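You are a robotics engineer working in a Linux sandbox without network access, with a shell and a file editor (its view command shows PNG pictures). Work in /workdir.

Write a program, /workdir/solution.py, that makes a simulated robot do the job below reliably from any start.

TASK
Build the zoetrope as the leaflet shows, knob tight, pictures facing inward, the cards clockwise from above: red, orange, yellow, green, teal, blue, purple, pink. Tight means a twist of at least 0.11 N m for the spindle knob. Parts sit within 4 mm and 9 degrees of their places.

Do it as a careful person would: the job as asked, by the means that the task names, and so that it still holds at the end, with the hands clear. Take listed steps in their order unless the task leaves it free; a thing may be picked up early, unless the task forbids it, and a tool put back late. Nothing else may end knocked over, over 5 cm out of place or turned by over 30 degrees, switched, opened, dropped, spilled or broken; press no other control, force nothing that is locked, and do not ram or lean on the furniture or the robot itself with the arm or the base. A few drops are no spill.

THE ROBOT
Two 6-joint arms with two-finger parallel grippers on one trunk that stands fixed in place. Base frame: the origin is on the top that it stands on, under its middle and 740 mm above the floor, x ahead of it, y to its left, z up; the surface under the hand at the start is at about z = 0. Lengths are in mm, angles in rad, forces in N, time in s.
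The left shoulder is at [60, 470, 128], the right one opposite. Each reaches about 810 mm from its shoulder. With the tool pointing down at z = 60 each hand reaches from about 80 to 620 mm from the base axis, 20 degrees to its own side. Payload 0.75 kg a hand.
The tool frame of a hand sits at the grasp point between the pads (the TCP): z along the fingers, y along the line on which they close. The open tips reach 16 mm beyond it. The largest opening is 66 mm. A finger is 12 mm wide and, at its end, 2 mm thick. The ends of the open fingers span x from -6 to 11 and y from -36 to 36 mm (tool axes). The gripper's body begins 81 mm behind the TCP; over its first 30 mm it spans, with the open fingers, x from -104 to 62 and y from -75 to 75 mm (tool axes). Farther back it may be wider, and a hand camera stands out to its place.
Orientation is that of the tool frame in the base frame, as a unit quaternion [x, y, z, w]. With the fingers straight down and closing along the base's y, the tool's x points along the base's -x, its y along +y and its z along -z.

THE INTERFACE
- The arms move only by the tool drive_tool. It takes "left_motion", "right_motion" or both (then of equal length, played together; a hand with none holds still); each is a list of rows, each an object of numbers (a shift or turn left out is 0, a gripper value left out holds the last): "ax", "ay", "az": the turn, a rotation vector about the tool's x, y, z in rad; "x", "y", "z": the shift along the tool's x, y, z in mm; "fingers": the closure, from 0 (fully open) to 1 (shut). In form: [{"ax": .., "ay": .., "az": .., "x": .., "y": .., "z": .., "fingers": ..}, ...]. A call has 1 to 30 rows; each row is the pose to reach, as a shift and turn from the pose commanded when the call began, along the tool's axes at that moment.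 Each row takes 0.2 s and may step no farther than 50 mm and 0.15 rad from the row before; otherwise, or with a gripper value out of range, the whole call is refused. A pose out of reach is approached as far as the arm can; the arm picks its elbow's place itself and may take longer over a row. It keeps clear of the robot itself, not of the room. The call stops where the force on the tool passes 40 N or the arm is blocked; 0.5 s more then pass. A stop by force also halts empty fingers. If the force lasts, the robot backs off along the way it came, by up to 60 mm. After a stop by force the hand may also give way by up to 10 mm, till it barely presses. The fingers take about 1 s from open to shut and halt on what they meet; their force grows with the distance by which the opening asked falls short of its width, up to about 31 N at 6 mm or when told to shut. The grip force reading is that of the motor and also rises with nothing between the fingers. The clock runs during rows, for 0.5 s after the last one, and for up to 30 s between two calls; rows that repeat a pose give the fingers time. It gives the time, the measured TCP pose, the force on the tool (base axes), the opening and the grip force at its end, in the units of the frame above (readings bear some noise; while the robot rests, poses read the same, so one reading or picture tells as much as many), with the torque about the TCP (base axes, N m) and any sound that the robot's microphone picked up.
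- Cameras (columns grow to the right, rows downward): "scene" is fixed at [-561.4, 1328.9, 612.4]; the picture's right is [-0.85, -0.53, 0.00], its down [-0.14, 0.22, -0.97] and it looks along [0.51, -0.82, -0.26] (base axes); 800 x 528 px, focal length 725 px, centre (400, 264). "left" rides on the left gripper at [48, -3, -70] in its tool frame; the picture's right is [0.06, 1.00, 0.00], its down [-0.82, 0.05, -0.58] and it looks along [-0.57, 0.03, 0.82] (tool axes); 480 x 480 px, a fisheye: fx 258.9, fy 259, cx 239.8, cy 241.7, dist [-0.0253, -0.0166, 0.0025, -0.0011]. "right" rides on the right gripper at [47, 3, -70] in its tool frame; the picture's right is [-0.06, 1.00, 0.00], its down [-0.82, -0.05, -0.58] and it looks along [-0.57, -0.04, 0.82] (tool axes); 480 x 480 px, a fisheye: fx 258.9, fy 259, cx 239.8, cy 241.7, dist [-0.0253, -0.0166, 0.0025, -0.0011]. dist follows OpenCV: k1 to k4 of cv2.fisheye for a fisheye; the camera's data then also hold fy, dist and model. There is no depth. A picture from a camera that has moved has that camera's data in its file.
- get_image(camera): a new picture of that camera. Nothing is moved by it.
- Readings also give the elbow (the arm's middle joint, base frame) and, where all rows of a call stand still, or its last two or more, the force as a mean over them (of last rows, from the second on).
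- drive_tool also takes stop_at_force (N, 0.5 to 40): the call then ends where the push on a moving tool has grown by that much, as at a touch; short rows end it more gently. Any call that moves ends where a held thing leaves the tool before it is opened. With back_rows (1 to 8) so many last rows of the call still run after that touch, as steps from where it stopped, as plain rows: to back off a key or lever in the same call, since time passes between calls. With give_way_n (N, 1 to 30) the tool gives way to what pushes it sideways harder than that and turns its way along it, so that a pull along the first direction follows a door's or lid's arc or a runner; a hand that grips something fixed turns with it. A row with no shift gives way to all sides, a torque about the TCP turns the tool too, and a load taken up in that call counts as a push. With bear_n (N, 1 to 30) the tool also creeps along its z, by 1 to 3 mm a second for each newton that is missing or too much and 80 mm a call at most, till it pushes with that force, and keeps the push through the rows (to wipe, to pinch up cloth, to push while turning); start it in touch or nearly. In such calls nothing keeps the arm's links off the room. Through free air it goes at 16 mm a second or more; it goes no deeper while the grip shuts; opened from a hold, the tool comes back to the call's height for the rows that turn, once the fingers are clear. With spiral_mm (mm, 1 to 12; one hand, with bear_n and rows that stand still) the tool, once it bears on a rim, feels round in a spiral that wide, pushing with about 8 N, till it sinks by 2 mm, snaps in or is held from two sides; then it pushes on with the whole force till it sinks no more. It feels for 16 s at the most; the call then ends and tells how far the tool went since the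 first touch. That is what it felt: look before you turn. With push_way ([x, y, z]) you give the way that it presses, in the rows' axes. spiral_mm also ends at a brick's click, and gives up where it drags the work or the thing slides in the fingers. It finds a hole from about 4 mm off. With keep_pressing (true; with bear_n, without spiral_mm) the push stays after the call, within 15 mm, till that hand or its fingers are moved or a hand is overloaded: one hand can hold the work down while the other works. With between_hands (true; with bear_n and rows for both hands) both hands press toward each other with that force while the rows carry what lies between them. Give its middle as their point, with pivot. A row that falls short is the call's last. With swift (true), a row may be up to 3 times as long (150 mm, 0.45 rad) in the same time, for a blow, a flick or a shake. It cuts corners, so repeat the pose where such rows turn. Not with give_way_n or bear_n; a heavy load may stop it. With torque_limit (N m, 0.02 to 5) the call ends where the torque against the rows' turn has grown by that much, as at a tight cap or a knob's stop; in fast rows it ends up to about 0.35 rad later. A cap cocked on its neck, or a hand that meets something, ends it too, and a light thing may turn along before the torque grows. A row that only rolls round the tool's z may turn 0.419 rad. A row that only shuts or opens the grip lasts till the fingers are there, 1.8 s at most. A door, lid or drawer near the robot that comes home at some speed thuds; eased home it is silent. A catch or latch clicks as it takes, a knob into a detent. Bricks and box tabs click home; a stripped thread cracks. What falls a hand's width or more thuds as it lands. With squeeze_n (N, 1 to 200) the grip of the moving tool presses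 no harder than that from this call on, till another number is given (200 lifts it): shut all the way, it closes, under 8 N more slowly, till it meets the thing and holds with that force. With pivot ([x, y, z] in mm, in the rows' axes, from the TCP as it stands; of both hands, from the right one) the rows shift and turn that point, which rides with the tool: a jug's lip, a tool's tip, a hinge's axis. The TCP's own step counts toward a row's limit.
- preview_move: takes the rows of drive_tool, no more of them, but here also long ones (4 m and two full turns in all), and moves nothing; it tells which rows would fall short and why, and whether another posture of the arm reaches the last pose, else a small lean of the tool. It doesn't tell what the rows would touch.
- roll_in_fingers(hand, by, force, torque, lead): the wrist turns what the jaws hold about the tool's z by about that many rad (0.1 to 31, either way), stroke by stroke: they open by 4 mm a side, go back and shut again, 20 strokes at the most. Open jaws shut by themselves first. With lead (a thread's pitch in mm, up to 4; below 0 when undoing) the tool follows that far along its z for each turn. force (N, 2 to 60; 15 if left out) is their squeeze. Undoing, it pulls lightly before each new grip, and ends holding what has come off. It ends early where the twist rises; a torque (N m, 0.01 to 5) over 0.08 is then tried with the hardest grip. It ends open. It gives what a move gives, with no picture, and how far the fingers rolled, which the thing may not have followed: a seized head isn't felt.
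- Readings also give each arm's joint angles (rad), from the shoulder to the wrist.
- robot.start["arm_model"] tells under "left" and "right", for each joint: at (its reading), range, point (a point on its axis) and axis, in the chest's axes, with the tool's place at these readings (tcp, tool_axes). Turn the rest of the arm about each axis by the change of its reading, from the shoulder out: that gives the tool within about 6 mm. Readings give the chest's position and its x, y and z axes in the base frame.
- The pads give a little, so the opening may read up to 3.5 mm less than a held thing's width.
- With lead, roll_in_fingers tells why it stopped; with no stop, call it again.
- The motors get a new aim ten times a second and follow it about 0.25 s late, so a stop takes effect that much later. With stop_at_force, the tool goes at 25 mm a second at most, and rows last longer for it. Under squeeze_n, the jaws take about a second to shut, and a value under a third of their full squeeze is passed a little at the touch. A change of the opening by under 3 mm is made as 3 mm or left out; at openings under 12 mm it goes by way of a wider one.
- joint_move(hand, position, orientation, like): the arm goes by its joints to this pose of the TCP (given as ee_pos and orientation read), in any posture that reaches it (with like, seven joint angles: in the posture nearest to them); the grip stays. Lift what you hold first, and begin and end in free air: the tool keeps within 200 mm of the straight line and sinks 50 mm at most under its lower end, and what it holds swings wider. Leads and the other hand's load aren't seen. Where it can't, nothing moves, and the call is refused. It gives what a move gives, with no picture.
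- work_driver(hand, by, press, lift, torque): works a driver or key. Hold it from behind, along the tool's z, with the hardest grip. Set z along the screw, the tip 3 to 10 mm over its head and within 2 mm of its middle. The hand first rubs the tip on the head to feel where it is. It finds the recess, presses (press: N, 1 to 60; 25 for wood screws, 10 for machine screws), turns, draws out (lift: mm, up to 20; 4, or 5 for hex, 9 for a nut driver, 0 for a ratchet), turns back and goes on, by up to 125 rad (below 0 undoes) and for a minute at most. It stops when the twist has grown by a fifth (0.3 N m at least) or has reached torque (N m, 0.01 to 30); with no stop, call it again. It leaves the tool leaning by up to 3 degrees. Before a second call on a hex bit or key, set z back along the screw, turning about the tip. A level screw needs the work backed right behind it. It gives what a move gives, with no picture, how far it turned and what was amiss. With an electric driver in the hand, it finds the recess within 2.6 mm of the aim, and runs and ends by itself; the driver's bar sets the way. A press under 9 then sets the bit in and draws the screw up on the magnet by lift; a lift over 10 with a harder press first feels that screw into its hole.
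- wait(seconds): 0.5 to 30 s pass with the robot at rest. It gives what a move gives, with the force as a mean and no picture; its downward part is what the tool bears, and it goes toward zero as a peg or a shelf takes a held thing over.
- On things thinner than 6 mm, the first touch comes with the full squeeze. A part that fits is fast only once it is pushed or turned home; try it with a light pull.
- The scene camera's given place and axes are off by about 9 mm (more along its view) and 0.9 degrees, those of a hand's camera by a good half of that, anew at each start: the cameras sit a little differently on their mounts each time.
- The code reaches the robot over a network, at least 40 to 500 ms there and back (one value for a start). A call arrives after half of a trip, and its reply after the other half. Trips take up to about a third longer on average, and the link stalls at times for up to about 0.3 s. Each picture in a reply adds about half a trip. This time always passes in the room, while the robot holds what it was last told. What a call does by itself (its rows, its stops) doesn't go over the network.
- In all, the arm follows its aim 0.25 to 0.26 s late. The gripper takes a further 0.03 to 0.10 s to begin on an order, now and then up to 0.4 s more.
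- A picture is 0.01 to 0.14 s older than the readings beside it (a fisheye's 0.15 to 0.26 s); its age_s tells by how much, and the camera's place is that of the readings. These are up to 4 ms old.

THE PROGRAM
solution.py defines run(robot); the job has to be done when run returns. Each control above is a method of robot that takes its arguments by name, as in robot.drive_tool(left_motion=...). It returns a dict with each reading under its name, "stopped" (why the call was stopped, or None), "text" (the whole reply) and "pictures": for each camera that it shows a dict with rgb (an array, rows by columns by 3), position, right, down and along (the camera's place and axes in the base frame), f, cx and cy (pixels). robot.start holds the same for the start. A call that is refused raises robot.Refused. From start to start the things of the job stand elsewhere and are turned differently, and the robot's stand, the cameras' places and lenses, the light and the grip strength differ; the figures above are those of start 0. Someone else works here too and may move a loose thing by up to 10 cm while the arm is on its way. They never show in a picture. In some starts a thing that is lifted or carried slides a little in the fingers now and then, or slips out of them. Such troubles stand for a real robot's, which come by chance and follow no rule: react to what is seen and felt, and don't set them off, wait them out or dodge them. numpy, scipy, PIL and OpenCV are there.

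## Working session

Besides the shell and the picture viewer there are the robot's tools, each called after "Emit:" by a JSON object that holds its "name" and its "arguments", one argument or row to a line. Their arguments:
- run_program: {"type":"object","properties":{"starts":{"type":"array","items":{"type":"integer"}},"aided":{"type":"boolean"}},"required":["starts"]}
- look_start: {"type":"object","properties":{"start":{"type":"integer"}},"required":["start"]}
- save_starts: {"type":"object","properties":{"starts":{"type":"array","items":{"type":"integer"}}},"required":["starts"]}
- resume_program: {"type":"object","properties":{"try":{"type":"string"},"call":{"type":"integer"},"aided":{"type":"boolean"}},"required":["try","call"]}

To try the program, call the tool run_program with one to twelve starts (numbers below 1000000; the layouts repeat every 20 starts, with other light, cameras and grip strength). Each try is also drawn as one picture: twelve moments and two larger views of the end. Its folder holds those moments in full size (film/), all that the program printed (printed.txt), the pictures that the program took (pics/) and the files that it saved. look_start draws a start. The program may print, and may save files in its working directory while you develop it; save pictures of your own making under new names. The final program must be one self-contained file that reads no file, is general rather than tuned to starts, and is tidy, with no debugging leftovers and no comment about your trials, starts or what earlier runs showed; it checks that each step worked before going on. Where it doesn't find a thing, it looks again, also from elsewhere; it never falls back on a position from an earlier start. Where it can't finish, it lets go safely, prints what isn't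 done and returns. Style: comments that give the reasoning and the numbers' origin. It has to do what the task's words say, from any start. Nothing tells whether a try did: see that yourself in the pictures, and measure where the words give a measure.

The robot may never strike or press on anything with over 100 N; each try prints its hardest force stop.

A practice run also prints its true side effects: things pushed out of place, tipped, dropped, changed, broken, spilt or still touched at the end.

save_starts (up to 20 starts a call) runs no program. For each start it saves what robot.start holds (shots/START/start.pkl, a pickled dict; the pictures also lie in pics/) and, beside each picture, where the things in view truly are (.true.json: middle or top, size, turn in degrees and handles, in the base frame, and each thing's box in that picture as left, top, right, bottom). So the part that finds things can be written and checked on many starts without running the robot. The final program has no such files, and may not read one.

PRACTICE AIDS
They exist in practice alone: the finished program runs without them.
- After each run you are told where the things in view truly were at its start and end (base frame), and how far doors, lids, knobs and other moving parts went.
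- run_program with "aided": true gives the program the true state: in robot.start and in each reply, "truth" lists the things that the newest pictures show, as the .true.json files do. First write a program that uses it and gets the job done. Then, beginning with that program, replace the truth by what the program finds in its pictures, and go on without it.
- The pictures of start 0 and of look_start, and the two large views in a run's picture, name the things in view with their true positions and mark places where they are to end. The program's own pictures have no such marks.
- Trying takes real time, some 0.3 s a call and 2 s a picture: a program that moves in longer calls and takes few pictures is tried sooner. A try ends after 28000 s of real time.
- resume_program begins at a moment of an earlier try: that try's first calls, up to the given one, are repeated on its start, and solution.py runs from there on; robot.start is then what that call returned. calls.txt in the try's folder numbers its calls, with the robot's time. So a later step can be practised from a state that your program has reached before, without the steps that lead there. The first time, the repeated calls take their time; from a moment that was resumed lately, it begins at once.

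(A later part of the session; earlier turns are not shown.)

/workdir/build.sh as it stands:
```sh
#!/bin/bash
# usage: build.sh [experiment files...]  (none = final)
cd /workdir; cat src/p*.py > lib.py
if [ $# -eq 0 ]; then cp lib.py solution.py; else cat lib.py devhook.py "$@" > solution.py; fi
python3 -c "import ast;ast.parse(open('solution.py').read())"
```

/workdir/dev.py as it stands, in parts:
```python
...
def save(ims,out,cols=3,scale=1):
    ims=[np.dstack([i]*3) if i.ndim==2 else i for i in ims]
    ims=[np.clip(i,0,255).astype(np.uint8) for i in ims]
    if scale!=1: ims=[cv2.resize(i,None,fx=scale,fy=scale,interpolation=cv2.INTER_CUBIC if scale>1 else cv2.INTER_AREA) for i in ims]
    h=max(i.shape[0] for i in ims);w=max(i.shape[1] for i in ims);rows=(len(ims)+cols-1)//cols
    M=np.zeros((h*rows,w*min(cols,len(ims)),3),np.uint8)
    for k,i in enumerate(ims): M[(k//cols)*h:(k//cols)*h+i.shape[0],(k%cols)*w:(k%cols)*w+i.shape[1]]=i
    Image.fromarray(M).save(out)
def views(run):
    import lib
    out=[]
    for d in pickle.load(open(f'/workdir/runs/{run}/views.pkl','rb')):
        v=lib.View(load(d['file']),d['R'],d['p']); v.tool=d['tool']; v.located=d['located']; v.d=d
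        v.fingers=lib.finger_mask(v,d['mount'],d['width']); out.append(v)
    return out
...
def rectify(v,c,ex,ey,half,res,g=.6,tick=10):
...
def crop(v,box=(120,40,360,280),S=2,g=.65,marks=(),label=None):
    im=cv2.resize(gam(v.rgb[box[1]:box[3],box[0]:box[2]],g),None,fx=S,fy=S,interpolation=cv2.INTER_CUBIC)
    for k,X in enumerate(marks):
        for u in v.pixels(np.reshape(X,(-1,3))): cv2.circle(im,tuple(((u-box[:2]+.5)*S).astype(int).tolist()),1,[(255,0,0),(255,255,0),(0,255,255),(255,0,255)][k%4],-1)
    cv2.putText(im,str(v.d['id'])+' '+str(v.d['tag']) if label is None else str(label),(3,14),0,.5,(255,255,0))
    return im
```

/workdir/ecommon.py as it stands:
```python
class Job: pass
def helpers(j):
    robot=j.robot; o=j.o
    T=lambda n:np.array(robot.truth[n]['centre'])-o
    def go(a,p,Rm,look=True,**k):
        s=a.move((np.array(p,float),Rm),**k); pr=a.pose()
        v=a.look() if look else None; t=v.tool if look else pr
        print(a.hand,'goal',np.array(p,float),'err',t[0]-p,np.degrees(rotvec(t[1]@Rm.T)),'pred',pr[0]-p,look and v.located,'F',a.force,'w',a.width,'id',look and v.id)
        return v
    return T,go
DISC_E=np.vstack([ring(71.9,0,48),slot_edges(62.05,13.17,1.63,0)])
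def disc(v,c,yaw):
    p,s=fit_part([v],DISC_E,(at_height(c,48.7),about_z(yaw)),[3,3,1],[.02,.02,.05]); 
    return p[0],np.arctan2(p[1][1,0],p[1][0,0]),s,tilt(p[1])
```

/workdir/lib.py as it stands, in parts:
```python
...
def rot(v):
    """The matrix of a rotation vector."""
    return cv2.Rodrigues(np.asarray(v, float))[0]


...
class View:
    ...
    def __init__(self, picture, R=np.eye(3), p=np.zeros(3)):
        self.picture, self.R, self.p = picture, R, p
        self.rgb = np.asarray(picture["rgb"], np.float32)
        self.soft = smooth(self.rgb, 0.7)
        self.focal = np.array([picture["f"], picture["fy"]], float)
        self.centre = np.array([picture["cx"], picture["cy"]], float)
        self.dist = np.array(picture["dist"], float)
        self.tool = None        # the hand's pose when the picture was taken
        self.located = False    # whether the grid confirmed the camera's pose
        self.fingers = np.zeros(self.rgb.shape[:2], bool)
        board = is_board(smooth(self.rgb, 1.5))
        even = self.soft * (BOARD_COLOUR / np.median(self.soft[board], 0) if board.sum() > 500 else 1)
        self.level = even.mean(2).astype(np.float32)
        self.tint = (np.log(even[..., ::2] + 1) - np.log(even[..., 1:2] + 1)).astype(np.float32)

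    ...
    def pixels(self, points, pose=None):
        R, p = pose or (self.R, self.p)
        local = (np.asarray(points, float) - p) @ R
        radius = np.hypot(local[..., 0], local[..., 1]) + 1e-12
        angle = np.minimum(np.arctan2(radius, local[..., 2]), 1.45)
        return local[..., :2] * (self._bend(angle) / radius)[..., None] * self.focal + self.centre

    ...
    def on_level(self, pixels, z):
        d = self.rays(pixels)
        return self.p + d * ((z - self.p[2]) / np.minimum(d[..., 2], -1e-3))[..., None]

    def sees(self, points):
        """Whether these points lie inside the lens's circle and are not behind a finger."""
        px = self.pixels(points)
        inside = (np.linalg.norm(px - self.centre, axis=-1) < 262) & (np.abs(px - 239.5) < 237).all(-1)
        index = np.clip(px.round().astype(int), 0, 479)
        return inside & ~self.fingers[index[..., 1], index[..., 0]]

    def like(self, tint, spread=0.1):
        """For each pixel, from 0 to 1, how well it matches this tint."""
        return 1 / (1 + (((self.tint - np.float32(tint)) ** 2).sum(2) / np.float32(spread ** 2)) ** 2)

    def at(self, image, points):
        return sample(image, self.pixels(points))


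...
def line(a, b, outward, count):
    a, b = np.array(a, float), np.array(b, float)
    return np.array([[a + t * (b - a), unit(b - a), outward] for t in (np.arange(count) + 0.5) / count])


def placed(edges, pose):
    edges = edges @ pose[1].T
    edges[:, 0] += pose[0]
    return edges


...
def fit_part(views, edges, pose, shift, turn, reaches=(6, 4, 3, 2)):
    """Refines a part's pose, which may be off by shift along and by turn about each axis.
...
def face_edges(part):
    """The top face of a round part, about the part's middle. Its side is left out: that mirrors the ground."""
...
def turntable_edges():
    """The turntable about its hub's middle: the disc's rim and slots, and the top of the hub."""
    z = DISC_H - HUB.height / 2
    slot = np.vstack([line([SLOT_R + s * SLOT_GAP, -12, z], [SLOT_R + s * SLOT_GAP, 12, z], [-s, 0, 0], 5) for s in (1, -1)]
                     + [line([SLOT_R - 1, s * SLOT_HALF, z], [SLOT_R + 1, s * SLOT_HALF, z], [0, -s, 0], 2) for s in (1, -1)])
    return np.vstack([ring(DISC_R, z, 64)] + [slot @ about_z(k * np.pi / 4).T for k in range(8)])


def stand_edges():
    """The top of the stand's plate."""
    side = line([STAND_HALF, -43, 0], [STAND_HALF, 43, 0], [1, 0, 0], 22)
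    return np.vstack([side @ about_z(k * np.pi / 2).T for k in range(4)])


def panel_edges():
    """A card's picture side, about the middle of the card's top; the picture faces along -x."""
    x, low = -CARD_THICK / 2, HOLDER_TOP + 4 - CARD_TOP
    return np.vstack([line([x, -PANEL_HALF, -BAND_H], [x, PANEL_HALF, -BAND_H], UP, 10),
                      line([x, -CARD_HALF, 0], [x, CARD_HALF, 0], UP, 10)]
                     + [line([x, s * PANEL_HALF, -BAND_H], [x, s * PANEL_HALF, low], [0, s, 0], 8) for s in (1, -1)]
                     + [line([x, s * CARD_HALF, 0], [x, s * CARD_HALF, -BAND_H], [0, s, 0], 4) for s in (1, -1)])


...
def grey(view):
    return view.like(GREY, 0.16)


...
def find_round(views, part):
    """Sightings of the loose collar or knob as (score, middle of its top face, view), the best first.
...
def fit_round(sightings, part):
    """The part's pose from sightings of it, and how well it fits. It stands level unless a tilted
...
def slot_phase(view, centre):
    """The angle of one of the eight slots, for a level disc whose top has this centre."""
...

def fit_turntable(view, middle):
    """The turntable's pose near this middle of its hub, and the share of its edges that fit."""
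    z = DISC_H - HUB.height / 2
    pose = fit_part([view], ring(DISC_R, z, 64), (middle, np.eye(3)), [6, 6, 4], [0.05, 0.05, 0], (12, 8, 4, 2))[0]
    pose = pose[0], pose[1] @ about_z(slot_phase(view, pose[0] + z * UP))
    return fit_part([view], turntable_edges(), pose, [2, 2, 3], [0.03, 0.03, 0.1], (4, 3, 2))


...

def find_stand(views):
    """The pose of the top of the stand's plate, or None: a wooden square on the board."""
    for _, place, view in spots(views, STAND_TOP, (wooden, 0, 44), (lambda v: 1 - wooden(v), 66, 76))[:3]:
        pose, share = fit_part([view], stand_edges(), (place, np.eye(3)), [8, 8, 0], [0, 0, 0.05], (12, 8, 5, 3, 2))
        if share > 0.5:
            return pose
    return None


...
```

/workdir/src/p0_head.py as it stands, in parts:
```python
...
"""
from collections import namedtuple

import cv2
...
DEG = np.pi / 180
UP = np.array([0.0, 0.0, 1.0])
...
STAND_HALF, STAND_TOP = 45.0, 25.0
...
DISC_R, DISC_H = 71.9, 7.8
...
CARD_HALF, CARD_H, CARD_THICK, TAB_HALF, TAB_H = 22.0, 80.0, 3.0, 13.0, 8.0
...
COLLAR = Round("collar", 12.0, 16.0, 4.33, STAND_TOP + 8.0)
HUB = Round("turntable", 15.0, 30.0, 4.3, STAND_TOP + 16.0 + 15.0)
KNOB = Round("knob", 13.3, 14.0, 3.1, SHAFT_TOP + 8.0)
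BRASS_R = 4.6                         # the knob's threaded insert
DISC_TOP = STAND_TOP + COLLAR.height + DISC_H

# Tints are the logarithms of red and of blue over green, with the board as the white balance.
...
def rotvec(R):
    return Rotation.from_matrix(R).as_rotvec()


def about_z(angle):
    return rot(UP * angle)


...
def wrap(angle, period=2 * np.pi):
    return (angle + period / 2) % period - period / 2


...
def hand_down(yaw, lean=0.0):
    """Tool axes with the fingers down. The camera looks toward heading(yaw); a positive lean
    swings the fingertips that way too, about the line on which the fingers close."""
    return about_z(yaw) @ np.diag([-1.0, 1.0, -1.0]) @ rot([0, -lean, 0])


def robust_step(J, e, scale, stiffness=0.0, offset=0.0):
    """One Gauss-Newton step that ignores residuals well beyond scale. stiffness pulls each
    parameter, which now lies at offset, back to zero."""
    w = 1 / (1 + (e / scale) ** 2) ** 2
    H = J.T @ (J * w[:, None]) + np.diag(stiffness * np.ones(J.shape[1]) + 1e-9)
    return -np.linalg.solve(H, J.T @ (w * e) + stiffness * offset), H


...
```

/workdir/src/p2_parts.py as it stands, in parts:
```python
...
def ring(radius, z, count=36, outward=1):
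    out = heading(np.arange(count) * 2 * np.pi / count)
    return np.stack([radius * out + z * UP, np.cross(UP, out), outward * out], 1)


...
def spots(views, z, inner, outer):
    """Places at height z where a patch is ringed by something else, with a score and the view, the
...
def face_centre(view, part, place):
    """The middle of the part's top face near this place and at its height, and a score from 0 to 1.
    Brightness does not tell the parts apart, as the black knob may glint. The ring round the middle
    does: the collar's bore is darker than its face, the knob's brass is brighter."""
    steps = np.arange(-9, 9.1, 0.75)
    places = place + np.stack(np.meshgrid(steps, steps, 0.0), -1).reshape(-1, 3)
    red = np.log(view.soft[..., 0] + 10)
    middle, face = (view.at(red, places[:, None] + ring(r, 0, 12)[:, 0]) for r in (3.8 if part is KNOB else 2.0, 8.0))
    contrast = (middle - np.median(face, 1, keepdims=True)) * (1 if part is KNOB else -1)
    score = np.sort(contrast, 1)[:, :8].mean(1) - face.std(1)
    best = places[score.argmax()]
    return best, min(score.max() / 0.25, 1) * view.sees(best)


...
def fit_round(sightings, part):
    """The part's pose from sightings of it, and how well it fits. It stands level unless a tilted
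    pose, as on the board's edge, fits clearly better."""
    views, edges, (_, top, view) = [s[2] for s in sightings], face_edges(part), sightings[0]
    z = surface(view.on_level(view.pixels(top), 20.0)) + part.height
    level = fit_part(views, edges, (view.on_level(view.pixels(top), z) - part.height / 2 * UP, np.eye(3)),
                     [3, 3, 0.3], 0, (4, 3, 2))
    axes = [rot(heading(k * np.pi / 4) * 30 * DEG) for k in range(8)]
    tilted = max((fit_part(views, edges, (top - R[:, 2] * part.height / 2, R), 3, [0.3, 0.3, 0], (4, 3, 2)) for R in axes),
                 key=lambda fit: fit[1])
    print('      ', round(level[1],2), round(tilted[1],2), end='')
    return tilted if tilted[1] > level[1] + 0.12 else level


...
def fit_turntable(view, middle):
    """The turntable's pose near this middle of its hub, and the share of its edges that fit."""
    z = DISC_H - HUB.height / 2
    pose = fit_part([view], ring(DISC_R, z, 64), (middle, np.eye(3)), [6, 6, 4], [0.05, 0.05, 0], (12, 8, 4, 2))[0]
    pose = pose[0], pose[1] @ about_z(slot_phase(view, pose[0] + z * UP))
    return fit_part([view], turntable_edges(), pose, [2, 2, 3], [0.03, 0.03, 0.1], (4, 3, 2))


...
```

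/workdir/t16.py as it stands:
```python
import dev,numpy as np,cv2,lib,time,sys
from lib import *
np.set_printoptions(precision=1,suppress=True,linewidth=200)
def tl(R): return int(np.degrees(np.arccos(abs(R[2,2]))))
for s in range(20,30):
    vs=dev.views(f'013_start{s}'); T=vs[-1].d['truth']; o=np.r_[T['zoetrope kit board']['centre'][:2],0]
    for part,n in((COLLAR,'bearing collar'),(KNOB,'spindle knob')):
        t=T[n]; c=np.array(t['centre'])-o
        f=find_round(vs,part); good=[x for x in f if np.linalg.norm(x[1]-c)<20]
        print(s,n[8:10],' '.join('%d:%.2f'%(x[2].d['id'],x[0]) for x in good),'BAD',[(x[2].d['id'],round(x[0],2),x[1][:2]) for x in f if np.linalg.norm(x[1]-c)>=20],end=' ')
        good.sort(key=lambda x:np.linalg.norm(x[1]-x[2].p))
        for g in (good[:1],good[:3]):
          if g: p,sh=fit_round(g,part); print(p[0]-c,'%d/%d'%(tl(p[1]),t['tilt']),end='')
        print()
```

```bash
cd /workdir; python3 - <<'E'
s=open('src/p2_parts.py').read()
s=s.replace('''    middle, face = (view.at(red, places[:, None] + ring(r, 0, 12)[:, 0]) for r in (3.8 if part is KNOB else 2.0, 8.0))
    contrast = (middle - np.median(face, 1, keepdims=True)) * (1 if part is KNOB else -1)
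    score = np.sort(contrast, 1)[:, :8].mean(1) - face.std(1)
    best = places[score.argmax()]
    return best, min(score.max() / 0.25, 1) * view.sees(best)
''','''    sign, radius = (1, 3.8) if part is KNOB else (-1, 3.2)
    middle, face = (np.sort(sign * view.at(red, places[:, None] + ring(r, 0, 12)[:, 0]), 1) for r in (radius, 7.8))
    score = middle[:, :6].mean(1) - face[:, -3:].mean(1)
    best = places[score.argmax()]
    return best, min(score.max() / 0.2, 1) * view.sees(best)
''')
s=s.replace("    print('      ', round(level[1],2), round(tilted[1],2), end='')\n","")
open('src/p2_parts.py','w').write(s)
E
./build.sh ecommon.py
cat >> t16.py <<'E'
    t=T['slotted turntable']; print('   tt',end='')
    for sc,place,v in spots(vs[:9], 28.0, (wooden, 4, 12), (grey, 34, 54))[:5]:
        p,sh=fit_turntable(v, v.on_level(v.pixels(place), 27.0) - 5 * UP)
        print(' |',v.d['id'],'%.2f %.2f'%(sc,sh),p[0]-t['centre']+o,tl(p[1]),round(wrap(np.degrees(np.arctan2(p[1][1,0],p[1][0,0]))-t['yaw'],45),1),end='')
    print()
E
python3 t16.py | sed 's/array//g;s/np.float[0-9]*//g'
```

```text
20 co 8:0.99 1:0.99 7:0.98 6:0.98 9:0.98 10:0.94 0:0.88 2:0.86 3:0.85 BAD [(5, (0.65), ([ 111. , -340.5]))] [-0.1  0.   0.1] 0/0[-0. -0. -0.] 0/0
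20 kn 12:0.95 11:0.94 BAD [] [ 0.1 -0.5  0.4] 31/33[ 1.1 -0.5  2.8] 32/33
   tt | 3 0.97 0.43 [ 3.1  9.9 -5.1] 7 2.9 | 4 0.95 0.92 [ 0.2 -0.3  0.2] 0 0.4 | 2 0.81 0.57 [ 0.1  0.7 -5.5] 6 0.7 | 0 0.78 0.96 [ 0.   0.6 -0.8] 0 0.4 | 1 0.30 0.39 [ 159.6 -124.9   -6.4] 21 17.3
21 co 8:1.00 2:0.91 BAD [] [-0.4 -0.   0. ] 0/0[-0.4  0.1 -0.2] 0/0
21 kn 6:1.00 8:0.92 7:0.85 1:0.63 0:0.60 2:0.55 3:0.50 BAD [] [ 0.  -0.1 -0. ] 0/0[ 0.  -0.2 -0. ] 0/0
   tt | 3 0.98 0.88 [ 0.   0.3 -0.4] 0 -0.2 | 0 0.98 0.92 [-0.1  0.1 -0.3] 0 -0.3 | 2 0.98 0.88 [ 0.   0.2 -0.4] 0 -0.2 | 4 0.71 0.84 [-0.  -0.6 -0.9] 0 -0.1 | 6 0.52 0.87 [-0.1  0.3  0.8] 0 -0.7
22 co 0:0.99 6:0.98 1:0.98 7:0.97 3:0.96 2:0.96 8:0.94 11:0.93 12:0.93 9:0.90 BAD [] [-0.2  0.1  0. ] 0/0[-0.  -0.  -0.1] 0/0
22 kn 7:0.99 BAD [] [ 0.2  0.  -0. ] 0/0[ 0.2  0.  -0. ] 0/0
   tt | 3 0.98 0.43 [ 0.  10.7 -5.9] 8 -2.2 | 0 0.96 0.45 [ 1.6 10.2 -3.7] 6 -3.0 | 2 0.94 0.42 [ 7.   8.4 -6.1] 8 0.7 | 4 0.94 0.93 [ 0.1 -0.2 -0. ] 0 -0.3 | 1 0.27 0.53 [-6.8 -9.7  5.4] 4 5.4
23 co 8:1.00 7:1.00 9:0.99 10:0.98 2:0.89 BAD [] [-0.3 -0.5  0.1] 0/0[-0.4 -0.4  0.2] 0/0
23 kn 12:0.91 11:0.90 5:0.85 1:0.84 BAD [] [ 0.1 -0.2  0. ] 0/0[ 0.1 -0.1 -0. ] 0/0
   tt | 3 0.96 0.39 [ 8.3  8.3 -7. ] 9 -1.2 | 2 0.96 0.91 [ 0.1  0.2 -0.6] 0 0.4 | 4 0.95 0.59 [-0.3 -0.7 -3.9] 4 0.6 | 0 0.93 0.23 [ -6.7  11.9 -12.1] 8 4.1 | 3 0.32 0.22 [ 136.5 -121.    -1.9] 10 13.4
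24 co 8:0.97 1:0.96 7:0.95 9:0.93 10:0.91 BAD [] [ 0.1  0.5 -0. ] 28/26[-0.1  0.3 -0.2] 25/26
24 kn 12:0.92 11:0.92 5:0.86 BAD [] [-0.2  0.  -0. ] 0/0[-0.1  0.   0.1] 0/0
   tt | 0 0.99 0.88 [-0.   0.3 -0.3] 0 -0.6 | 3 0.98 0.92 [ 0.1 -0.1 -0.3] 0 -0.5 | 2 0.97 0.88 [ 0.1 -0.  -0.2] 0 -0.5 | 1 0.91 0.63 [ 0.7  4.5 -5.7] 1 0.2 | 8 0.28 0.31 [ 111.3 -352.4   -6.2] 16 -8.2
25 co 8:0.99 7:0.99 9:0.99 10:0.99 11:0.95 BAD [] [ 0.3  0.3 -0. ] 0/0[ 0.3  0.3 -0.1] 0/0
25 kn 1:1.00 6:1.00 7:0.91 12:0.90 8:0.89 11:0.89 0:0.86 BAD [] [ 0.1 -0.1 -0. ] 0/0[ 0.1 -0.1  0. ] 0/0
   tt | 0 0.99 0.88 [-0.2  0.9 -0.7] 0 -0.3 | 3 0.99 0.87 [ 0.1  0.2 -0.6] 0 -0.3 | 2 0.98 0.86 [-0.1  0.1 -0.3] 1 -0.2 | 4 0.90 0.87 [-0.2 -0.6 -0.6] 0 -0.0 | 3 0.30 0.24 [170.6 -64.    0.3] 7 22.4
26 co 6:0.99 7:0.98 8:0.98 11:0.93 0:0.91 12:0.91 9:0.89 1:0.88 BAD [] [-0.1 -0.   0.1] 0/0[-0.  0. -0.] 0/0
26 kn 12:0.91 11:0.89 BAD [] [-0.4  0.2 -0.6] 39/40[-0.4  0.  -0.1] 40/40
   tt | 0 0.98 0.89 [ 0.1  0.6 -0.4] 0 0.4 | 3 0.98 0.87 [ 0.2  0.4 -0.6] 0 0.4 | 4 0.98 0.56 [-0.  -0.5 -2.6] 6 0.5 | 2 0.97 0.83 [ 0.   0.2 -0.3] 0 0.5 | 7 0.31 0.31 [ 104.8 -229.3   -2. ] 14 9.6
27 co 8:0.99 1:0.99 2:0.98 6:0.93 BAD [] [ 0.  -0.5  0. ] 0/0[ 0.2 -0.2 -0.1] 0/0
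27 kn 7:0.99 1:0.89 8:0.78 BAD [] [-0.  -0.1 -0. ] 0/0[-0.  -0.1  0.1] 0/0
   tt | 3 0.97 0.89 [ 0.   0.3 -0.1] 0 -0.0 | 2 0.97 0.85 [-0.1  0.1 -0.2] 0 0.1 | 0 0.96 0.32 [-11.    4.  -10.9] 8 -2.8 | 1 0.93 0.26 [-9.6  7.8 -2.6] 7 2.1 | 6 0.87 0.71 [-0.5  0.5 -1. ] 1 0.1
28 co 8:1.00 7:0.99 1:0.99 9:0.95 2:0.87 10:0.86 BAD [] [-0.  -0.5  0.1] 0/0[-0.1 -0.6  0.3] 0/0
28 kn 5:0.86 11:0.86 12:0.85 BAD [] [-0.2 -0.1  0. ] 0/0[-0.2 -0.2 -0.1] 0/0
   tt | 3 0.99 0.91 [ 0.3  0.4 -0. ] 0 -0.5 | 2 0.98 0.79 [-0.   0.1  0.1] 1 -0.6 | 0 0.98 0.92 [0.2 0.7 0.4] 1 -0.5 | 1 0.92 0.24 [-10.    9.1  -1.1] 5 1.9 | 4 0.87 0.92 [ 0.1 -0.5 -0.6] 0 -0.4
29 co 6:0.98 7:0.98 1:0.98 8:0.98 0:0.97 9:0.95 3:0.88 10:0.87 BAD [] [-0.1 -0.1  0.1] 0/0[-0.  -0.1 -0. ] 0/0
29 kn 11:0.94 12:0.93 5:0.93 BAD [] [ 0.1 -0.1 -0. ] 0/0[ 0. -0. -0.] 0/0
   tt | 3 0.98 0.89 [ 0.1 -0.1 -0.3] 0 0.2 | 0 0.98 0.84 [0.1 0.4 0.1] 0 0.4 | 2 0.96 0.87 [0.1 0.  0.3] 0 0.4 | 1 0.90 0.46 [ 0.1  8.6 -2. ] 5 -0.4 | 3 0.27 0.18 [112.8  -8.2  -0.4] 7 22.0
```

```bash
cd /workdir
sed -i 's/\.fingers\b/.hidden/g' src/p1_view.py src/p3_arm.py dev.py
python3 - <<'E'
s=open('src/p0_head.py').read()
s=s.replace('from collections import namedtuple\n','import copy\nfrom collections import namedtuple\n')
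s=s.replace('''def robust_step(''','''def yaw_of(R):
    """The heading of a level part's x, from its axes."""
    return np.arctan2(R[1, 0], R[0, 0])


def tilt_of(R):
    return np.arccos(min(abs(R[2, 2]), 1))


def raised(pose, by):
    return pose[0] + by * UP, pose[1]


def compose(frame, pose):
    """A pose (place, axes) that is given in a frame, taken out of that frame."""
    return frame[0] + frame[1] @ pose[0], frame[1] @ pose[1]


def within(frame, pose):
    """A pose as seen in a frame."""
    return frame[1].T @ (pose[0] - frame[0]), frame[1].T @ pose[1]


def robust_step(''')
open('src/p0_head.py','w').write(s)

s=open('src/p1_view.py').read()
s=s.replace('''    def like(self''','''    def hide(self, corners):
        """Marks what lies behind this flat polygon as hidden."""
        t = np.linspace(0, 1, 8, endpoint=False)[:, None, None]
        outline = (corners + t * (np.roll(corners, -1, 0) - corners)).transpose(1, 0, 2).reshape(-1, 3)
        mask, px = self.hidden.astype(np.uint8), [self.pixels(outline).round().astype(np.int32)]
        self.hidden = cv2.polylines(cv2.fillPoly(mask, px, 1), px, True, 1, 9) > 0

    def from_hand(self):
        """The same view in the tool frame."""
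        view = copy.copy(self)
        view.p, view.R = within(self.tool, (self.p, self.R))
        return view

    def like(self''')
s=s.replace('''        self.level = even.mean(2).astype(np.float32)\n''','')
open('src/p1_view.py','w').write(s)

s=open('src/p2_parts.py').read()
a=s.index('def fit_turntable'); b=s.index('def find_stand')
s=s[:a]+'''def rim_match(view, poses):
    """For each pose of the turntable, how much greyer the picture is inside its rim than outside."""
    places, axes = (np.array(a) for a in zip(*poses))
    inside, outside = (places[:, None] + ring(DISC_R + d, DISC_LEVEL, 64)[:, 0] @ axes.transpose(0, 2, 1) for d in (-2.5, 2.5))
    shown, image = view.sees(inside) & view.sees(outside), grey(view)
    return ((view.at(image, inside) - view.at(image, outside)) * shown).sum(1) / np.maximum(shown.sum(1), 24)


def fit_turntable(view, middle):
    """The loose turntable's pose near this middle of its hub, and how well it fits."""
    steps = np.arange(-12.0, 12.1, 2)
    poses = [(middle + [x, y, z], np.eye(3)) for x in steps for y in steps for z in (-4, 0, 4)]
    pose = poses[rim_match(view, poses).argmax()]
    pose = fit_part([view], ring(DISC_R, DISC_LEVEL, 64), pose, 3, [0.02, 0.02, 0], (4, 3))[0]
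    pose = pose[0], pose[1] @ about_z(slot_phase(view, pose[0] + DISC_LEVEL * UP))
    return fit_part([view], np.vstack([turntable_edges(), face_edges(HUB)]), pose, 2, [0.03, 0.03, 0.1], (3, 2))


def find_part(views, part):
    """The pose of a loose round part in these views, or None."""
    if part is HUB:    # a wooden hub in a grey disc
        fits = [fit_turntable(view, view.on_level(view.pixels(place), 27.0) - 7 * UP)
                for _, place, view in spots(views, 28.0, (wooden, 4, 12), (grey, 34, 54))[:3]]
    else:
        sightings = find_round(views, part)
        fits = [fit_round([s for s in sightings if np.linalg.norm(s[1] - first[1]) < 12][:3], part) for first in sightings[:3]]
    pose, match = max(fits, key=lambda fit: fit[1], default=(None, 0))
    return pose if match > 0.55 else None


'''+s[b:]
s=s.replace("    z = DISC_H - HUB.height / 2\n    slot =","    z = DISC_LEVEL\n    slot =")
s=s.replace('''def panel_edges''','''def thin_edges(pinched):
    """The side of a held card that its hand's camera sees, about a point so far below the card's top."""
    half, foot = CARD_THICK / 2, pinched - CARD_H + TAB_H
    return np.vstack([line([0, CARD_HALF, 0] + s * np.array([half, 0, 0]), [s * half, CARD_HALF, foot + 3], [s, 0, 0], 14)
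                      for s in (1, -1)] + [line([-0.5, CARD_HALF, foot], [0.5, CARD_HALF, foot], -UP, 3)])


def panel_edges''')
open('src/p2_parts.py','w').write(s)
s=open('src/p0_head.py').read()
s=s.replace("DISC_TOP = STAND_TOP + COLLAR.height + DISC_H\n","DISC_LEVEL = DISC_H - HUB.height / 2    # the disc's top, from the hub's middle\nDISC_TOP = HUB.home + DISC_LEVEL\n")
open('src/p0_head.py','w').write(s)
E
./build.sh ecommon.py
cat > t18.py <<'E'
import dev,numpy as np,cv2,lib,time,sys
from lib import *
np.set_printoptions(precision=2,suppress=True,linewidth=200)
# in-hand fits
def dv(v,part,prior,shift,turn,edges):
    p,s=fit_part([v.from_hand()],edges,prior,shift,turn,(6,4,3,2)); return '%s %s %.2f'%(p[0],np.degrees(rotvec(p[1]@prior[1].T)),s)
for run in('006_start11','007_start11'):
  for v in dev.views(run):
    T=v.d['truth']; o=np.r_[T['zoetrope kit board']['centre'][:2],0]; w=v.d['width']
    for part,n,ww in((COLLAR,'bearing collar',22.9),(HUB,'slotted turntable',28.4),(KNOB,'spindle knob',25.8)):
        if abs(w-ww)<1.1:
            prior=within(v.tool,(np.array(T[n]['centre'])-o,np.eye(3)))
            e=face_edges(part) if part is not HUB else np.vstack([face_edges(part),ring(DISC_R,DISC_LEVEL,64)])
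            print(v.d['id'],n[8:11],v.located,prior[0],T[n]['tilt'],'|',dv(v,part,prior,3,[.1,.1,0],e),'|',dv(v,part,prior,3,[0,0,0],e))
ims=[]
for run in('011_start11','012_start11'):
  for v in dev.views(run):
    if v.d['width']<3:
        h=v.from_hand(); Rc=hand_down(0).T@about_z(90*DEG)
        prior=(np.array([2.7+.7,0,12]),Rc)
        p,s=fit_part([h],thin_edges(12),prior,[0.01,.5,0],[.03,.08,0],(5,3,2))
        tab=p[0]+p[1]@[0,0,-68]
        print(v.d['id'],'%.2f'%s,p[0],tab,end=' || ')
        ims.append(dev.crop(h,(200,90,280,310),3,marks=[placed(thin_edges(12),p)[:,0]]))
dev.save(ims[:14],'v/a.png',7)
E
python3 t18.py
```

```text
9 col True [ 1.85 -0.06 10.19] 1 | [ 2.05 -0.11  9.78] [ 3.74 -1.44  0.  ] 0.63 | [ 1.83 -0.02 10.01] [ 0. -0.  0.] 0.61
10 col True [ 1.34 -0.73 10.32] 1 | [ 0.96 -0.13 11.  ] [ 0.18 -1.95 -0.  ] 0.63 | [ 2.08 -0.06  9.72] [ 0. -0. -0.] 0.62
11 col True [ 1.41  0.23 10.18] 0 | [ 1.54 -0.01 10.25] [ 0.36  0.35 -0.  ] 0.54 | [ 1.72 -0.07 10.09] [-0. -0. -0.] 0.63
12 col True [ 1.29 -0.3  10.4 ] 0 | [ 0.94 -0.07 11.01] [-0.06 -2.22 -0.  ] 0.64 | [2.14 0.04 9.59] [ 0. -0.  0.] 0.61
13 col True [ 1.47  0.31 10.47] 0 | [ 1.   -0.15 11.01] [ 0.09 -1.75 -0.  ] 0.66 | [ 1.83 -0.09 10.07] [ 0. -0.  0.] 0.63
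14 col True [ 1.71 -0.02  9.72] 1 | [ 1.42 -0.11 10.42] [ 1.43 -0.4  -0.  ] 0.56 | [ 2.03 -0.07  9.75] [ 0. -0. -0.] 0.58
15 col True [1.69 0.16 9.67] 0 | [ 0.95 -0.12 11.  ] [-0.23 -1.89 -0.  ] 0.59 | [2.14 0.02 9.65] [ 0. -0.  0.] 0.54
16 col True [ 2.09  0.45 10.18] 2 | [2.51 0.22 9.46] [ 0.87  3.45 -0.  ] 0.54 | [ 1.06 -0.09 11.26] [-0.  0. -0.] 0.57
17 col True [2.11 0.59 9.55] 7 | [1.84 0.02 9.89] [ 1.51  6.79 -0.  ] 0.62 | [-1.93 -0.3  14.21] [ 0.  0. -0.] 0.56
18 col True [2.75 0.   9.6 ] 4 | [ 2.1  -0.1   9.69] [ 0.04  3.37 -0.  ] 0.56 | [ 0.45 -0.16 11.41] [-0.  0.  0.] 0.51
23 tur True [ 1.8   0.69 15.94] 0 | [ 1.63  0.19 16.6 ] [ 0.12  2.14 -0.  ] 0.59 | [ 1.9   0.18 16.01] [ 0. -0. -0.] 0.61
24 tur True [ 1.31 -0.23 15.91] 0 | [ 1.69  0.25 16.16] [-0.02 -0.44  0.  ] 0.66 | [ 1.61  0.23 16.23] [-0. -0.  0.] 0.63
25 tur True [ 0.5  -0.36 16.29] 0 | [ 0.74  0.34 16.67] [-0.1   0.54  0.  ] 0.68 | [ 1.07  0.44 16.67] [-0.  0.  0.] 0.67
26 tur True [ 1.03  0.27 16.89] 0 | [ 0.8   0.36 16.62] [-0.01 -0.23  0.  ] 0.67 | [ 0.79  0.36 16.64] [-0. -0.  0.] 0.66
27 tur True [ 1.23  0.4  16.98] 0 | [ 0.76  0.38 16.68] [-0.3  -0.07  0.  ] 0.67 | [ 0.77  0.56 16.67] [-0. -0.  0.] 0.67
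28 tur True [ 1.29  0.25 15.97] 3 | [ 1.04  0.35 16.37] [-0.07  2.93  0.  ] 0.65 | [ 1.37  0.22 15.74] [-0.  0.  0.] 0.41
29 tur True [ 1.03  0.61 16.89] 2 | [ 1.    0.32 16.44] [ 0.06  1.82 -0.  ] 0.65 | [ 1.49  0.3  16.22] [-0.  0.  0.] 0.53
30 tur True [ 1.29 -0.3  15.76] 6 | [ 1.48  0.3  16.02] [-0.25  6.95  0.  ] 0.65 | [ 2.   -0.29 15.36] [ 0. -0. -0.] 0.29
3 kno True [-0.75 -0.35 10.11] 0 | [-1.36 -0.01 10.76] [-0.5  -0.14 -0.  ] 0.58 | [-1.33 -0.07 10.73] [-0. -0. -0.] 0.57
4 kno True [-0.39  0.31 10.38] 0 | [-0.87 -0.08 10.23] [-0.13  0.25  0.  ] 0.74 | [-1.01 -0.1  10.39] [-0.  0.  0.] 0.74
5 kno True [-0.56 -0.08 10.27] 0 | [-0.62 -0.09  9.97] [0.36 0.67 0.  ] 0.73 | [-0.75 -0.07 10.09] [-0.  0.  0.] 0.73
6 kno True [-0.51 -0.03 10.46] 0 | [-0.67 -0.05  9.97] [-0.02  0.54 -0.  ] 0.71 | [-0.84 -0.06 10.15] [-0.  0. -0.] 0.71
7 kno True [-0.91 -0.35 10.  ] 0 | [-0.62 -0.07  9.97] [0.49 1.07 0.  ] 0.76 | [-1.   -0.04 10.36] [ 0.  0. -0.] 0.74
8 kno True [-0.6  -0.04  8.18] 0 | [-0.18 -0.06  8.23] [-0.34  0.    0.  ] 0.72 | [-0.37 -0.09  8.44] [-0.  0. -0.] 0.72
5 0.70 [ 3.4  -0.05 12.  ] [ 1.21 -0.89 79.96] || 6 0.83 [ 3.4   0.03 12.  ] [ 6.88 -0.42 79.91] || 7 0.53 [ 3.4   0.21 12.  ] [ 2.67 -0.03 80.  ] || 8 0.50 [ 3.4  -0.57 12.  ] [ 2.92 -1.24 79.99] || 10 0.51 [ 3.4  -0.62 12.  ] [ 2.85 -1.28 79.99] || 11 0.55 [ 3.4  -0.09 12.  ] [ 2.78 -1.11 79.99] || 13 0.62 [ 3.4 -0.1 12. ] [ 2.88 -1.07 79.99] || 0 0.43 [ 3.4  -0.44 12.  ] [ 3.46 -1.59 79.99] || 2 0.48 [ 3.4  -0.43 12.  ] [ 0.71 -1.23 79.94] || 3 0.51 [ 3.4  -0.33 12.  ] [ 3.46 -1.24 79.99] || 4 0.71 [ 3.4  -0.12 12.  ] [ 3.45 -0.44 80.  ] || 5 0.52 [ 3.4  -0.37 12.  ] [ 3.59 -1.12 80.  ] || 6 0.51 [ 3.4  -0.17 12.  ] [ 3.52 -1.28 79.99] || 7 0.49 [ 3.4  -0.17 12.  ] [ 3.44 -1.61 79.98] || 8 0.50 [ 3.4 -0.6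 12. ] [ 2.27 -1.35 79.99] || 9 0.52 [ 3.4  -0.16 12.  ] [ 3.57 -1.23 79.99] || 10 0.62 [ 3.4  -0.17 12.  ] [ 2.92 -1.21 79.99] || 11 0.54 [ 3.4 -0.5 12. ] [ 3.54 -1.34 79.99] || 12 0.51 [ 3.4  -0.18 12.  ] [ 3.48 -1.37 79.99] || 13 0.46 [ 3.4  -0.17 12.  ] [ 4.15 -1.59 79.98] || 14 0.51 [ 3.4  -0.68 12.  ] [ 3.59 -1.25 80.  ] || 15 0.49 [ 3.4  -0.19 12.  ] [ 3.52 -1.32 79.99] || 16 0.60 [ 3.4  -0.19 12.  ] [ 3.61 -1.2  79.99] || 17 0.53 [ 3.4  -0.52 12.  ] [ 3.41 -1.27 80.  ] || 18 0.54 [ 3.4  -0.19 12.  ] [ 3.42 -1.16 79.99] || 19 0.57 [ 3.4 -0.3 12. ] [ 3.12 -1.05 80.  ] || 20 0.53 [ 3.4  -0.56 12.  ] [ 2.28 -1.28 79.99] || 21 0.53 [ 3.4  -0.27 12.  ] [ 3.37 -1.44 79.99] || 22 0.50 [ 3.4  -0.19 12.  ] [ 3.12 -1.34 79.99] || 23 0.53 [ 3.4 -0.6 12. ] [ 3.58 -1.27 80.  ] || 24 0.58 [ 3.4  -0.03 12.  ] [ 1.98 -1.62 79.97] || 25 0.63 [ 3.4  -0.16 12.  ] [ 2.69 -0.89 79.99] || 26 0.64 [ 3.4  -0.15 12.  ] [ 2.62 -1.34 79.99] || 27 0.58 [ 3.4  -0.54 12.  ] [ 3.56 -1.25 80.  ] || 28 0.42 [ 3.4 -0.  12. ] [ 2.13 -1.88 79.96] || 
```

View /workdir/v/a.png

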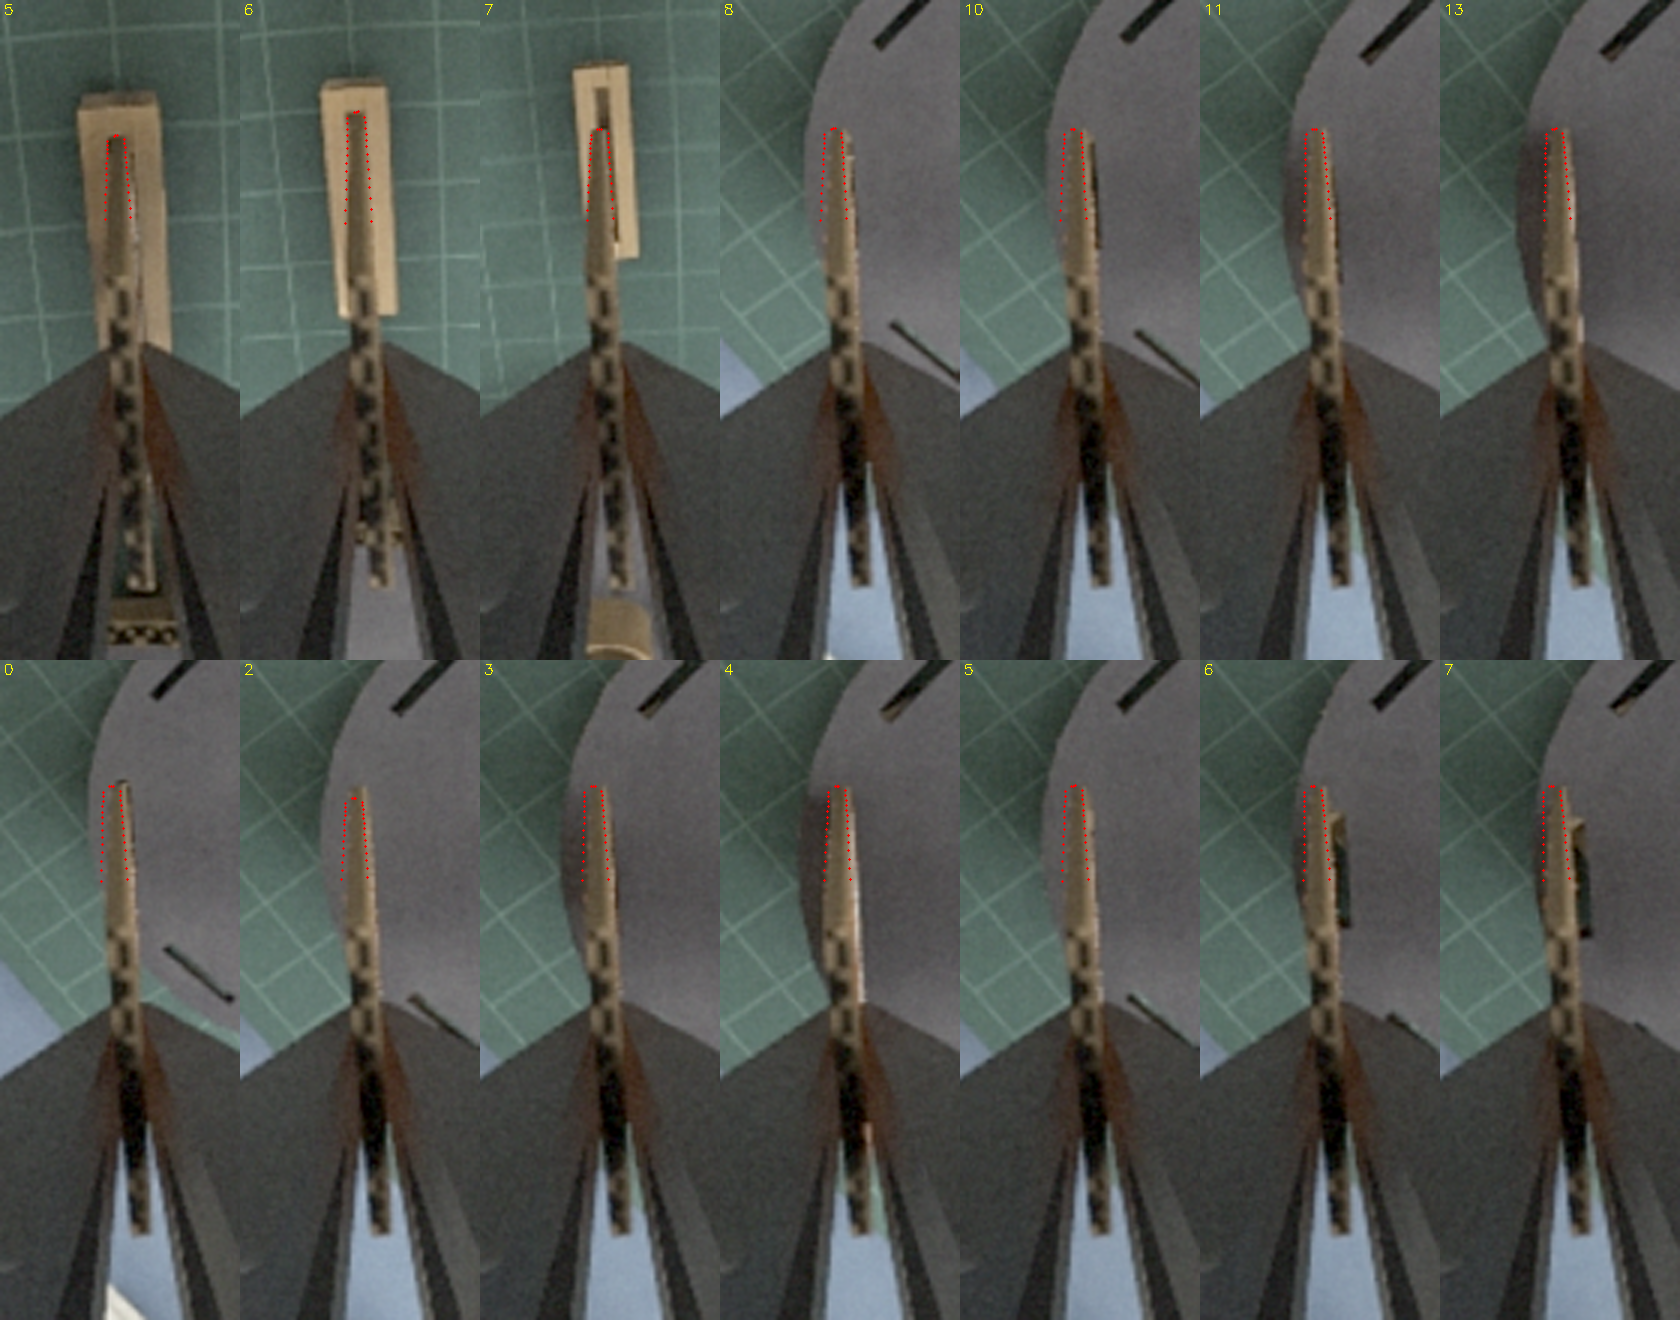

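```bash
cd /workdir; python3 - <<'E'
s=open('src/p2_parts.py').read()
a=s.index('def thin_edges'); b=s.index('def panel_edges')
s=s[:a]+s[b:]
a=s.index('def rim_match'); b=s.index('def find_part')
s=s[:a]+'''def best_step(view, image, poses, inside, outside):
    """Of these poses of a part, the one for which the image is highest at its points inside
    against its points outside, and that step."""
    places, axes = (np.array(a) for a in zip(*poses))
    inside, outside = (places[:, None] + points @ axes.transpose(0, 2, 1) for points in (inside, outside))
    shown = view.sees(inside) & view.sees(outside)
    steps = ((view.at(image, inside) - view.at(image, outside)) * shown).sum(1) / np.maximum(shown.sum(1), shown.shape[1] / 3)
    return poses[steps.argmax()], steps.max()


def match_rim(view, poses):
    """Of these poses of the turntable, the one that is greyest inside the rim against outside."""
    return best_step(view, grey(view), poses, *(ring(DISC_R + d, DISC_LEVEL, 64)[:, 0] for d in (-2.5, 2.5)))[0]


def fit_turntable(view, middle):
    """The loose turntable's pose near this middle of its hub, and how well it fits."""
    steps = np.arange(-12.0, 12.1, 2)
    pose = match_rim(view, [(middle + [x, y, z], np.eye(3)) for x in steps for y in steps for z in (-4, 0, 4)])
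    pose = fit_part([view], ring(DISC_R, DISC_LEVEL, 64), pose, 3, [0.02, 0.02, 0], (4, 3))[0]
    pose = pose[0], pose[1] @ about_z(slot_phase(view, pose[0] + DISC_LEVEL * UP))
    return fit_part([view], np.vstack([turntable_edges(), face_edges(HUB)]), pose, 2, [0.03, 0.03, 0.1], (3, 2))


'''+s[b:]
s+='''

def turned(pose, centre, turn):
    R = rot(turn)
    return centre + R @ (pose[0] - centre), R @ pose[1]


def fit_held_card(view, pose, pinch):
    """A held card's pose in the tool frame, from its last one. The hand's camera sees the card edge-on,
    as a tan strip. The strip's far end tells how far the card has slid down, its near end how it has
    pivoted between the pads, and its sides how it hangs across them."""
    view = view.from_hand()
    view.hidden = np.zeros_like(view.hidden)    # the strip lies in front of the fingers
    tan = np.clip(view.tint[..., 0] - view.tint[..., 1], 0.05, 0.5)
    eye = within(pose, (view.p, view.R))[0]
    near, shoulder = np.sign(eye[1]), TAB_H - CARD_H

    def points(xs, ys, zs):
        return np.stack(np.meshgrid(xs, near * np.array(ys, float), zs), -1).reshape(-1, 3)

    def refine(poses, inside, outside):
        best, step = best_step(view, tan, poses, inside, outside)
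        return best if step > 0.12 else pose

    across, depths = [-0.7, 0, 0.7], np.arange(shoulder + 3, shoulder + 36, 3)
    sides = [s for s in (1, -1) if s * eye[0] < CARD_THICK / 2]    # where no face shows beside the strip
    for _ in range(2):
        pose = refine([(pose[0] - s * pose[1][:, 2], pose[1]) for s in np.arange(-4, 10, 0.25)],
                      points(across, -CARD_HALF + np.array([0.7, 1.5, 3]), 0), points(across, -CARD_HALF - np.array([0.7, 1.5, 3]), 0))
        pose = refine([turned(pose, pinch, pose[1][:, 0] * a) for a in np.arange(-0.25, 0.25, 0.002)],
                      points(across, CARD_HALF - np.array([0.5, 1.5, 3]), shoulder), points(across, CARD_HALF + np.array([0.5, 1.5, 3]), shoulder))
        pose = refine([turned(pose, pinch, pose[1][:, 1] * a) for a in np.arange(-0.045, 0.045, 0.001)],
                      *(points([s * (CARD_THICK / 2 + d * k) for s in sides for k in (0.3, 0.7)], [CARD_HALF], depths) for d in (-1, 1)))
    return pose
'''
open('src/p2_parts.py','w').write(s)
E
./build.sh ecommon.py
cat > t18.py <<'E'
import dev,numpy as np,cv2,lib,time,sys
from lib import *
np.set_printoptions(precision=1,suppress=True,linewidth=200)
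ims=[]
for run in('011_start11','012_start11','014_start11'):
  for v in dev.views(run):
    if v.d['width']<3:
        Rc=hand_down(90*DEG).T
        prior=(np.array([3.4,0,-2]),Rc)
        p=fit_held_card(v,prior,np.array([2.7,0,12]))
        tab=p[0]+p[1]@[0,0,-80]
        print(v.d['id'],p[0],tab,end=' || ')
        ims.append(dev.crop(v.from_hand(),(200,90,280,310),3,marks=[p[0]+np.array([[s*1.5,y,z] for s in(1,-1) for y,z in((22,0),(-22,0),(-22,-72),(-22,-40))])@p[1].T]))
print(v.d['mount'][1])
E
python3 t18.py
```

```text
5 [ 1.5  0.  -2. ] [12.2 -0.  77.3] || 6 [ 0.6  0.  -2.4] [16.1 -0.  76.1] || 7 [-0.3  0.7 -2.4] [19.5 -3.1 75. ] || 8 [3.5 0.1 0.5] [ 2.6 -0.5 80.5] || 10 [3.5 0.1 0.5] [ 2.7 -0.5 80.5] || 11 [3.5 0.1 0.5] [ 2.7 -0.6 80.5] || 13 [3.6 0.2 0.5] [ 2.4 -1.4 80.5] || 0 [3.4 0.  2.7] [ 3.7 -0.3 82.7] || 2 [3.5 0.1 2.8] [ 2.7 -0.6 82.8] || 3 [3.5 0.1 2.8] [ 2.7 -0.6 82.8] || 4 [ 3.5 -0.   2.8] [ 2.8  0.  82.8] || 5 [3.5 0.  2.8] [ 2.7 -0.1 82.8] || 6 [3.5 0.1 2.8] [ 2.7 -0.7 82.7] || 7 [3.5 0.1 2.8] [ 2.8 -0.7 82.7] || 8 [3.5 0.1 2.8] [ 2.7 -0.6 82.8] || 9 [3.5 0.1 2.8] [ 2.6 -0.7 82.7] || 10 [ 3.5 -0.   2.8] [ 2.7  0.  82.8] || 11 [3.5 0.1 2.8] [ 2.7 -0.6 82.8] || 12 [3.5 0.1 2.8] [ 2.7 -0.7 82.7] || 13 [ 3.4 -0.   2.8] [ 3.1  0.  82.8] || 14 [3.4 0.1 2.8] [ 3.1 -0.6 82.7] || 15 [3.5 0.1 2.8] [ 3.  -0.7 82.7] || 16 [ 3.4 -0.   2.8] [ 3.1  0.  82.8] || 17 [3.5 0.1 2.8] [ 3.  -0.6 82.8] || 18 [3.5 0.2 2.8] [ 2.6 -1.3 82.7] || 19 [3.5 0.1 2.8] [ 3.  -0.8 82.7] || 20 [3.4 0.1 2.8] [ 3.1 -0.5 82.8] || 21 [3.5 0.2 2.8] [ 2.6 -1.4 82.7] || 22 [3.4 0.1 2.8] [ 3.1 -0.6 82.7] || 23 [3.5 0.1 2.8] [ 2.8 -0.6 82.8] || 24 [3.5 0.2 2.8] [ 2.7 -1.5 82.7] || 25 [3.5 0.1 2.8] [ 2.8 -0.6 82.8] || 26 [3.5 0.2 2.8] [ 2.4 -1.6 82.7] || 27 [3.5 0.3 2.8] [ 2.6 -2.3 82.7] ||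 28 [3.5 0.2 2.5] [ 3.  -1.5 82.5] || 0 [3.5 0.1 2.3] [ 2.7 -0.6 82.3] || 2 [3.5 0.1 2.5] [ 2.8 -0.6 82.5] || 4 [3.5 0.1 2.3] [ 2.8 -0.6 82.3] || 7 [3.5 0.1 1.5] [ 2.7 -0.4 81.5] || 9 [3.5 0.  1.8] [ 2.7 -0.2 81.8] || [ 53.    2.2 -72. ]
```

```bash
cd /workdir; cat > t19.py <<'E'
import dev,numpy as np,cv2,lib,time,sys
from lib import *
np.set_printoptions(precision=2,suppress=True,linewidth=200)
ims=[]
for run,ids in(('006_start11',[11,13,19]),('013_start20',[0,6,1]),('013_start23',[0,6]),('013_start27',[0,6])):
  vs=dev.views(run)
  for i in ids:
    v=vs[i]; p,s=fit_part([v],stand_edges(),(np.array([10,0,25.]),np.eye(3)),[2,2,0],[0,0,.03],(3,2,2))
    print(run,i,v.p,p[0],s)
    im=dev.rectify(v,[10,0,25],[0,1,0],[1,0,0],(60,60),.3,.8,0)
    for a in(-45,45):
        x=int((a+60)/.3); im[x,::6]=(255,0,0); im[::6,x]=(255,0,0)
    ims.append(im)
dev.save(ims[:8],'v/a.png',4)
E
python3 t19.py
```

```text
006_start11 11 [-16.16 -42.52 203.88] [10.53  0.28 25.  ] 0.5402913933497948
006_start11 13 [-16.35 -42.54 181.54] [10.56  0.27 25.  ] 0.545574003210907
006_start11 19 [-18.11 -45.56 201.9 ] [10.48  0.23 25.  ] 0.5012621082177658
013_start20 0 [-43.19  91.32 293.78] [10.22  0.32 25.  ] 0.6208985792723635
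013_start20 6 [-35.44 -73.72 248.02] [10.27  0.29 25.  ] 0.6585544015751691
013_start20 1 [ -45.11 -184.58  296.35] [10.22 -0.04 25.  ] 0.6604290367794876
013_start23 0 [-58.97 109.57 295.69] [10.15  0.15 25.  ] 0.5748018308424471
013_start23 6 [-25.17 -73.74 247.06] [10.34  0.29 25.  ] 0.5738052482190656
013_start27 0 [-59.86 142.35 292.52] [10.34  0.35 25.  ] 0.5980365106534843
013_start27 6 [-31.43 -74.03 246.82] [10.18  0.18 25.  ] 0.6379830896627404
```

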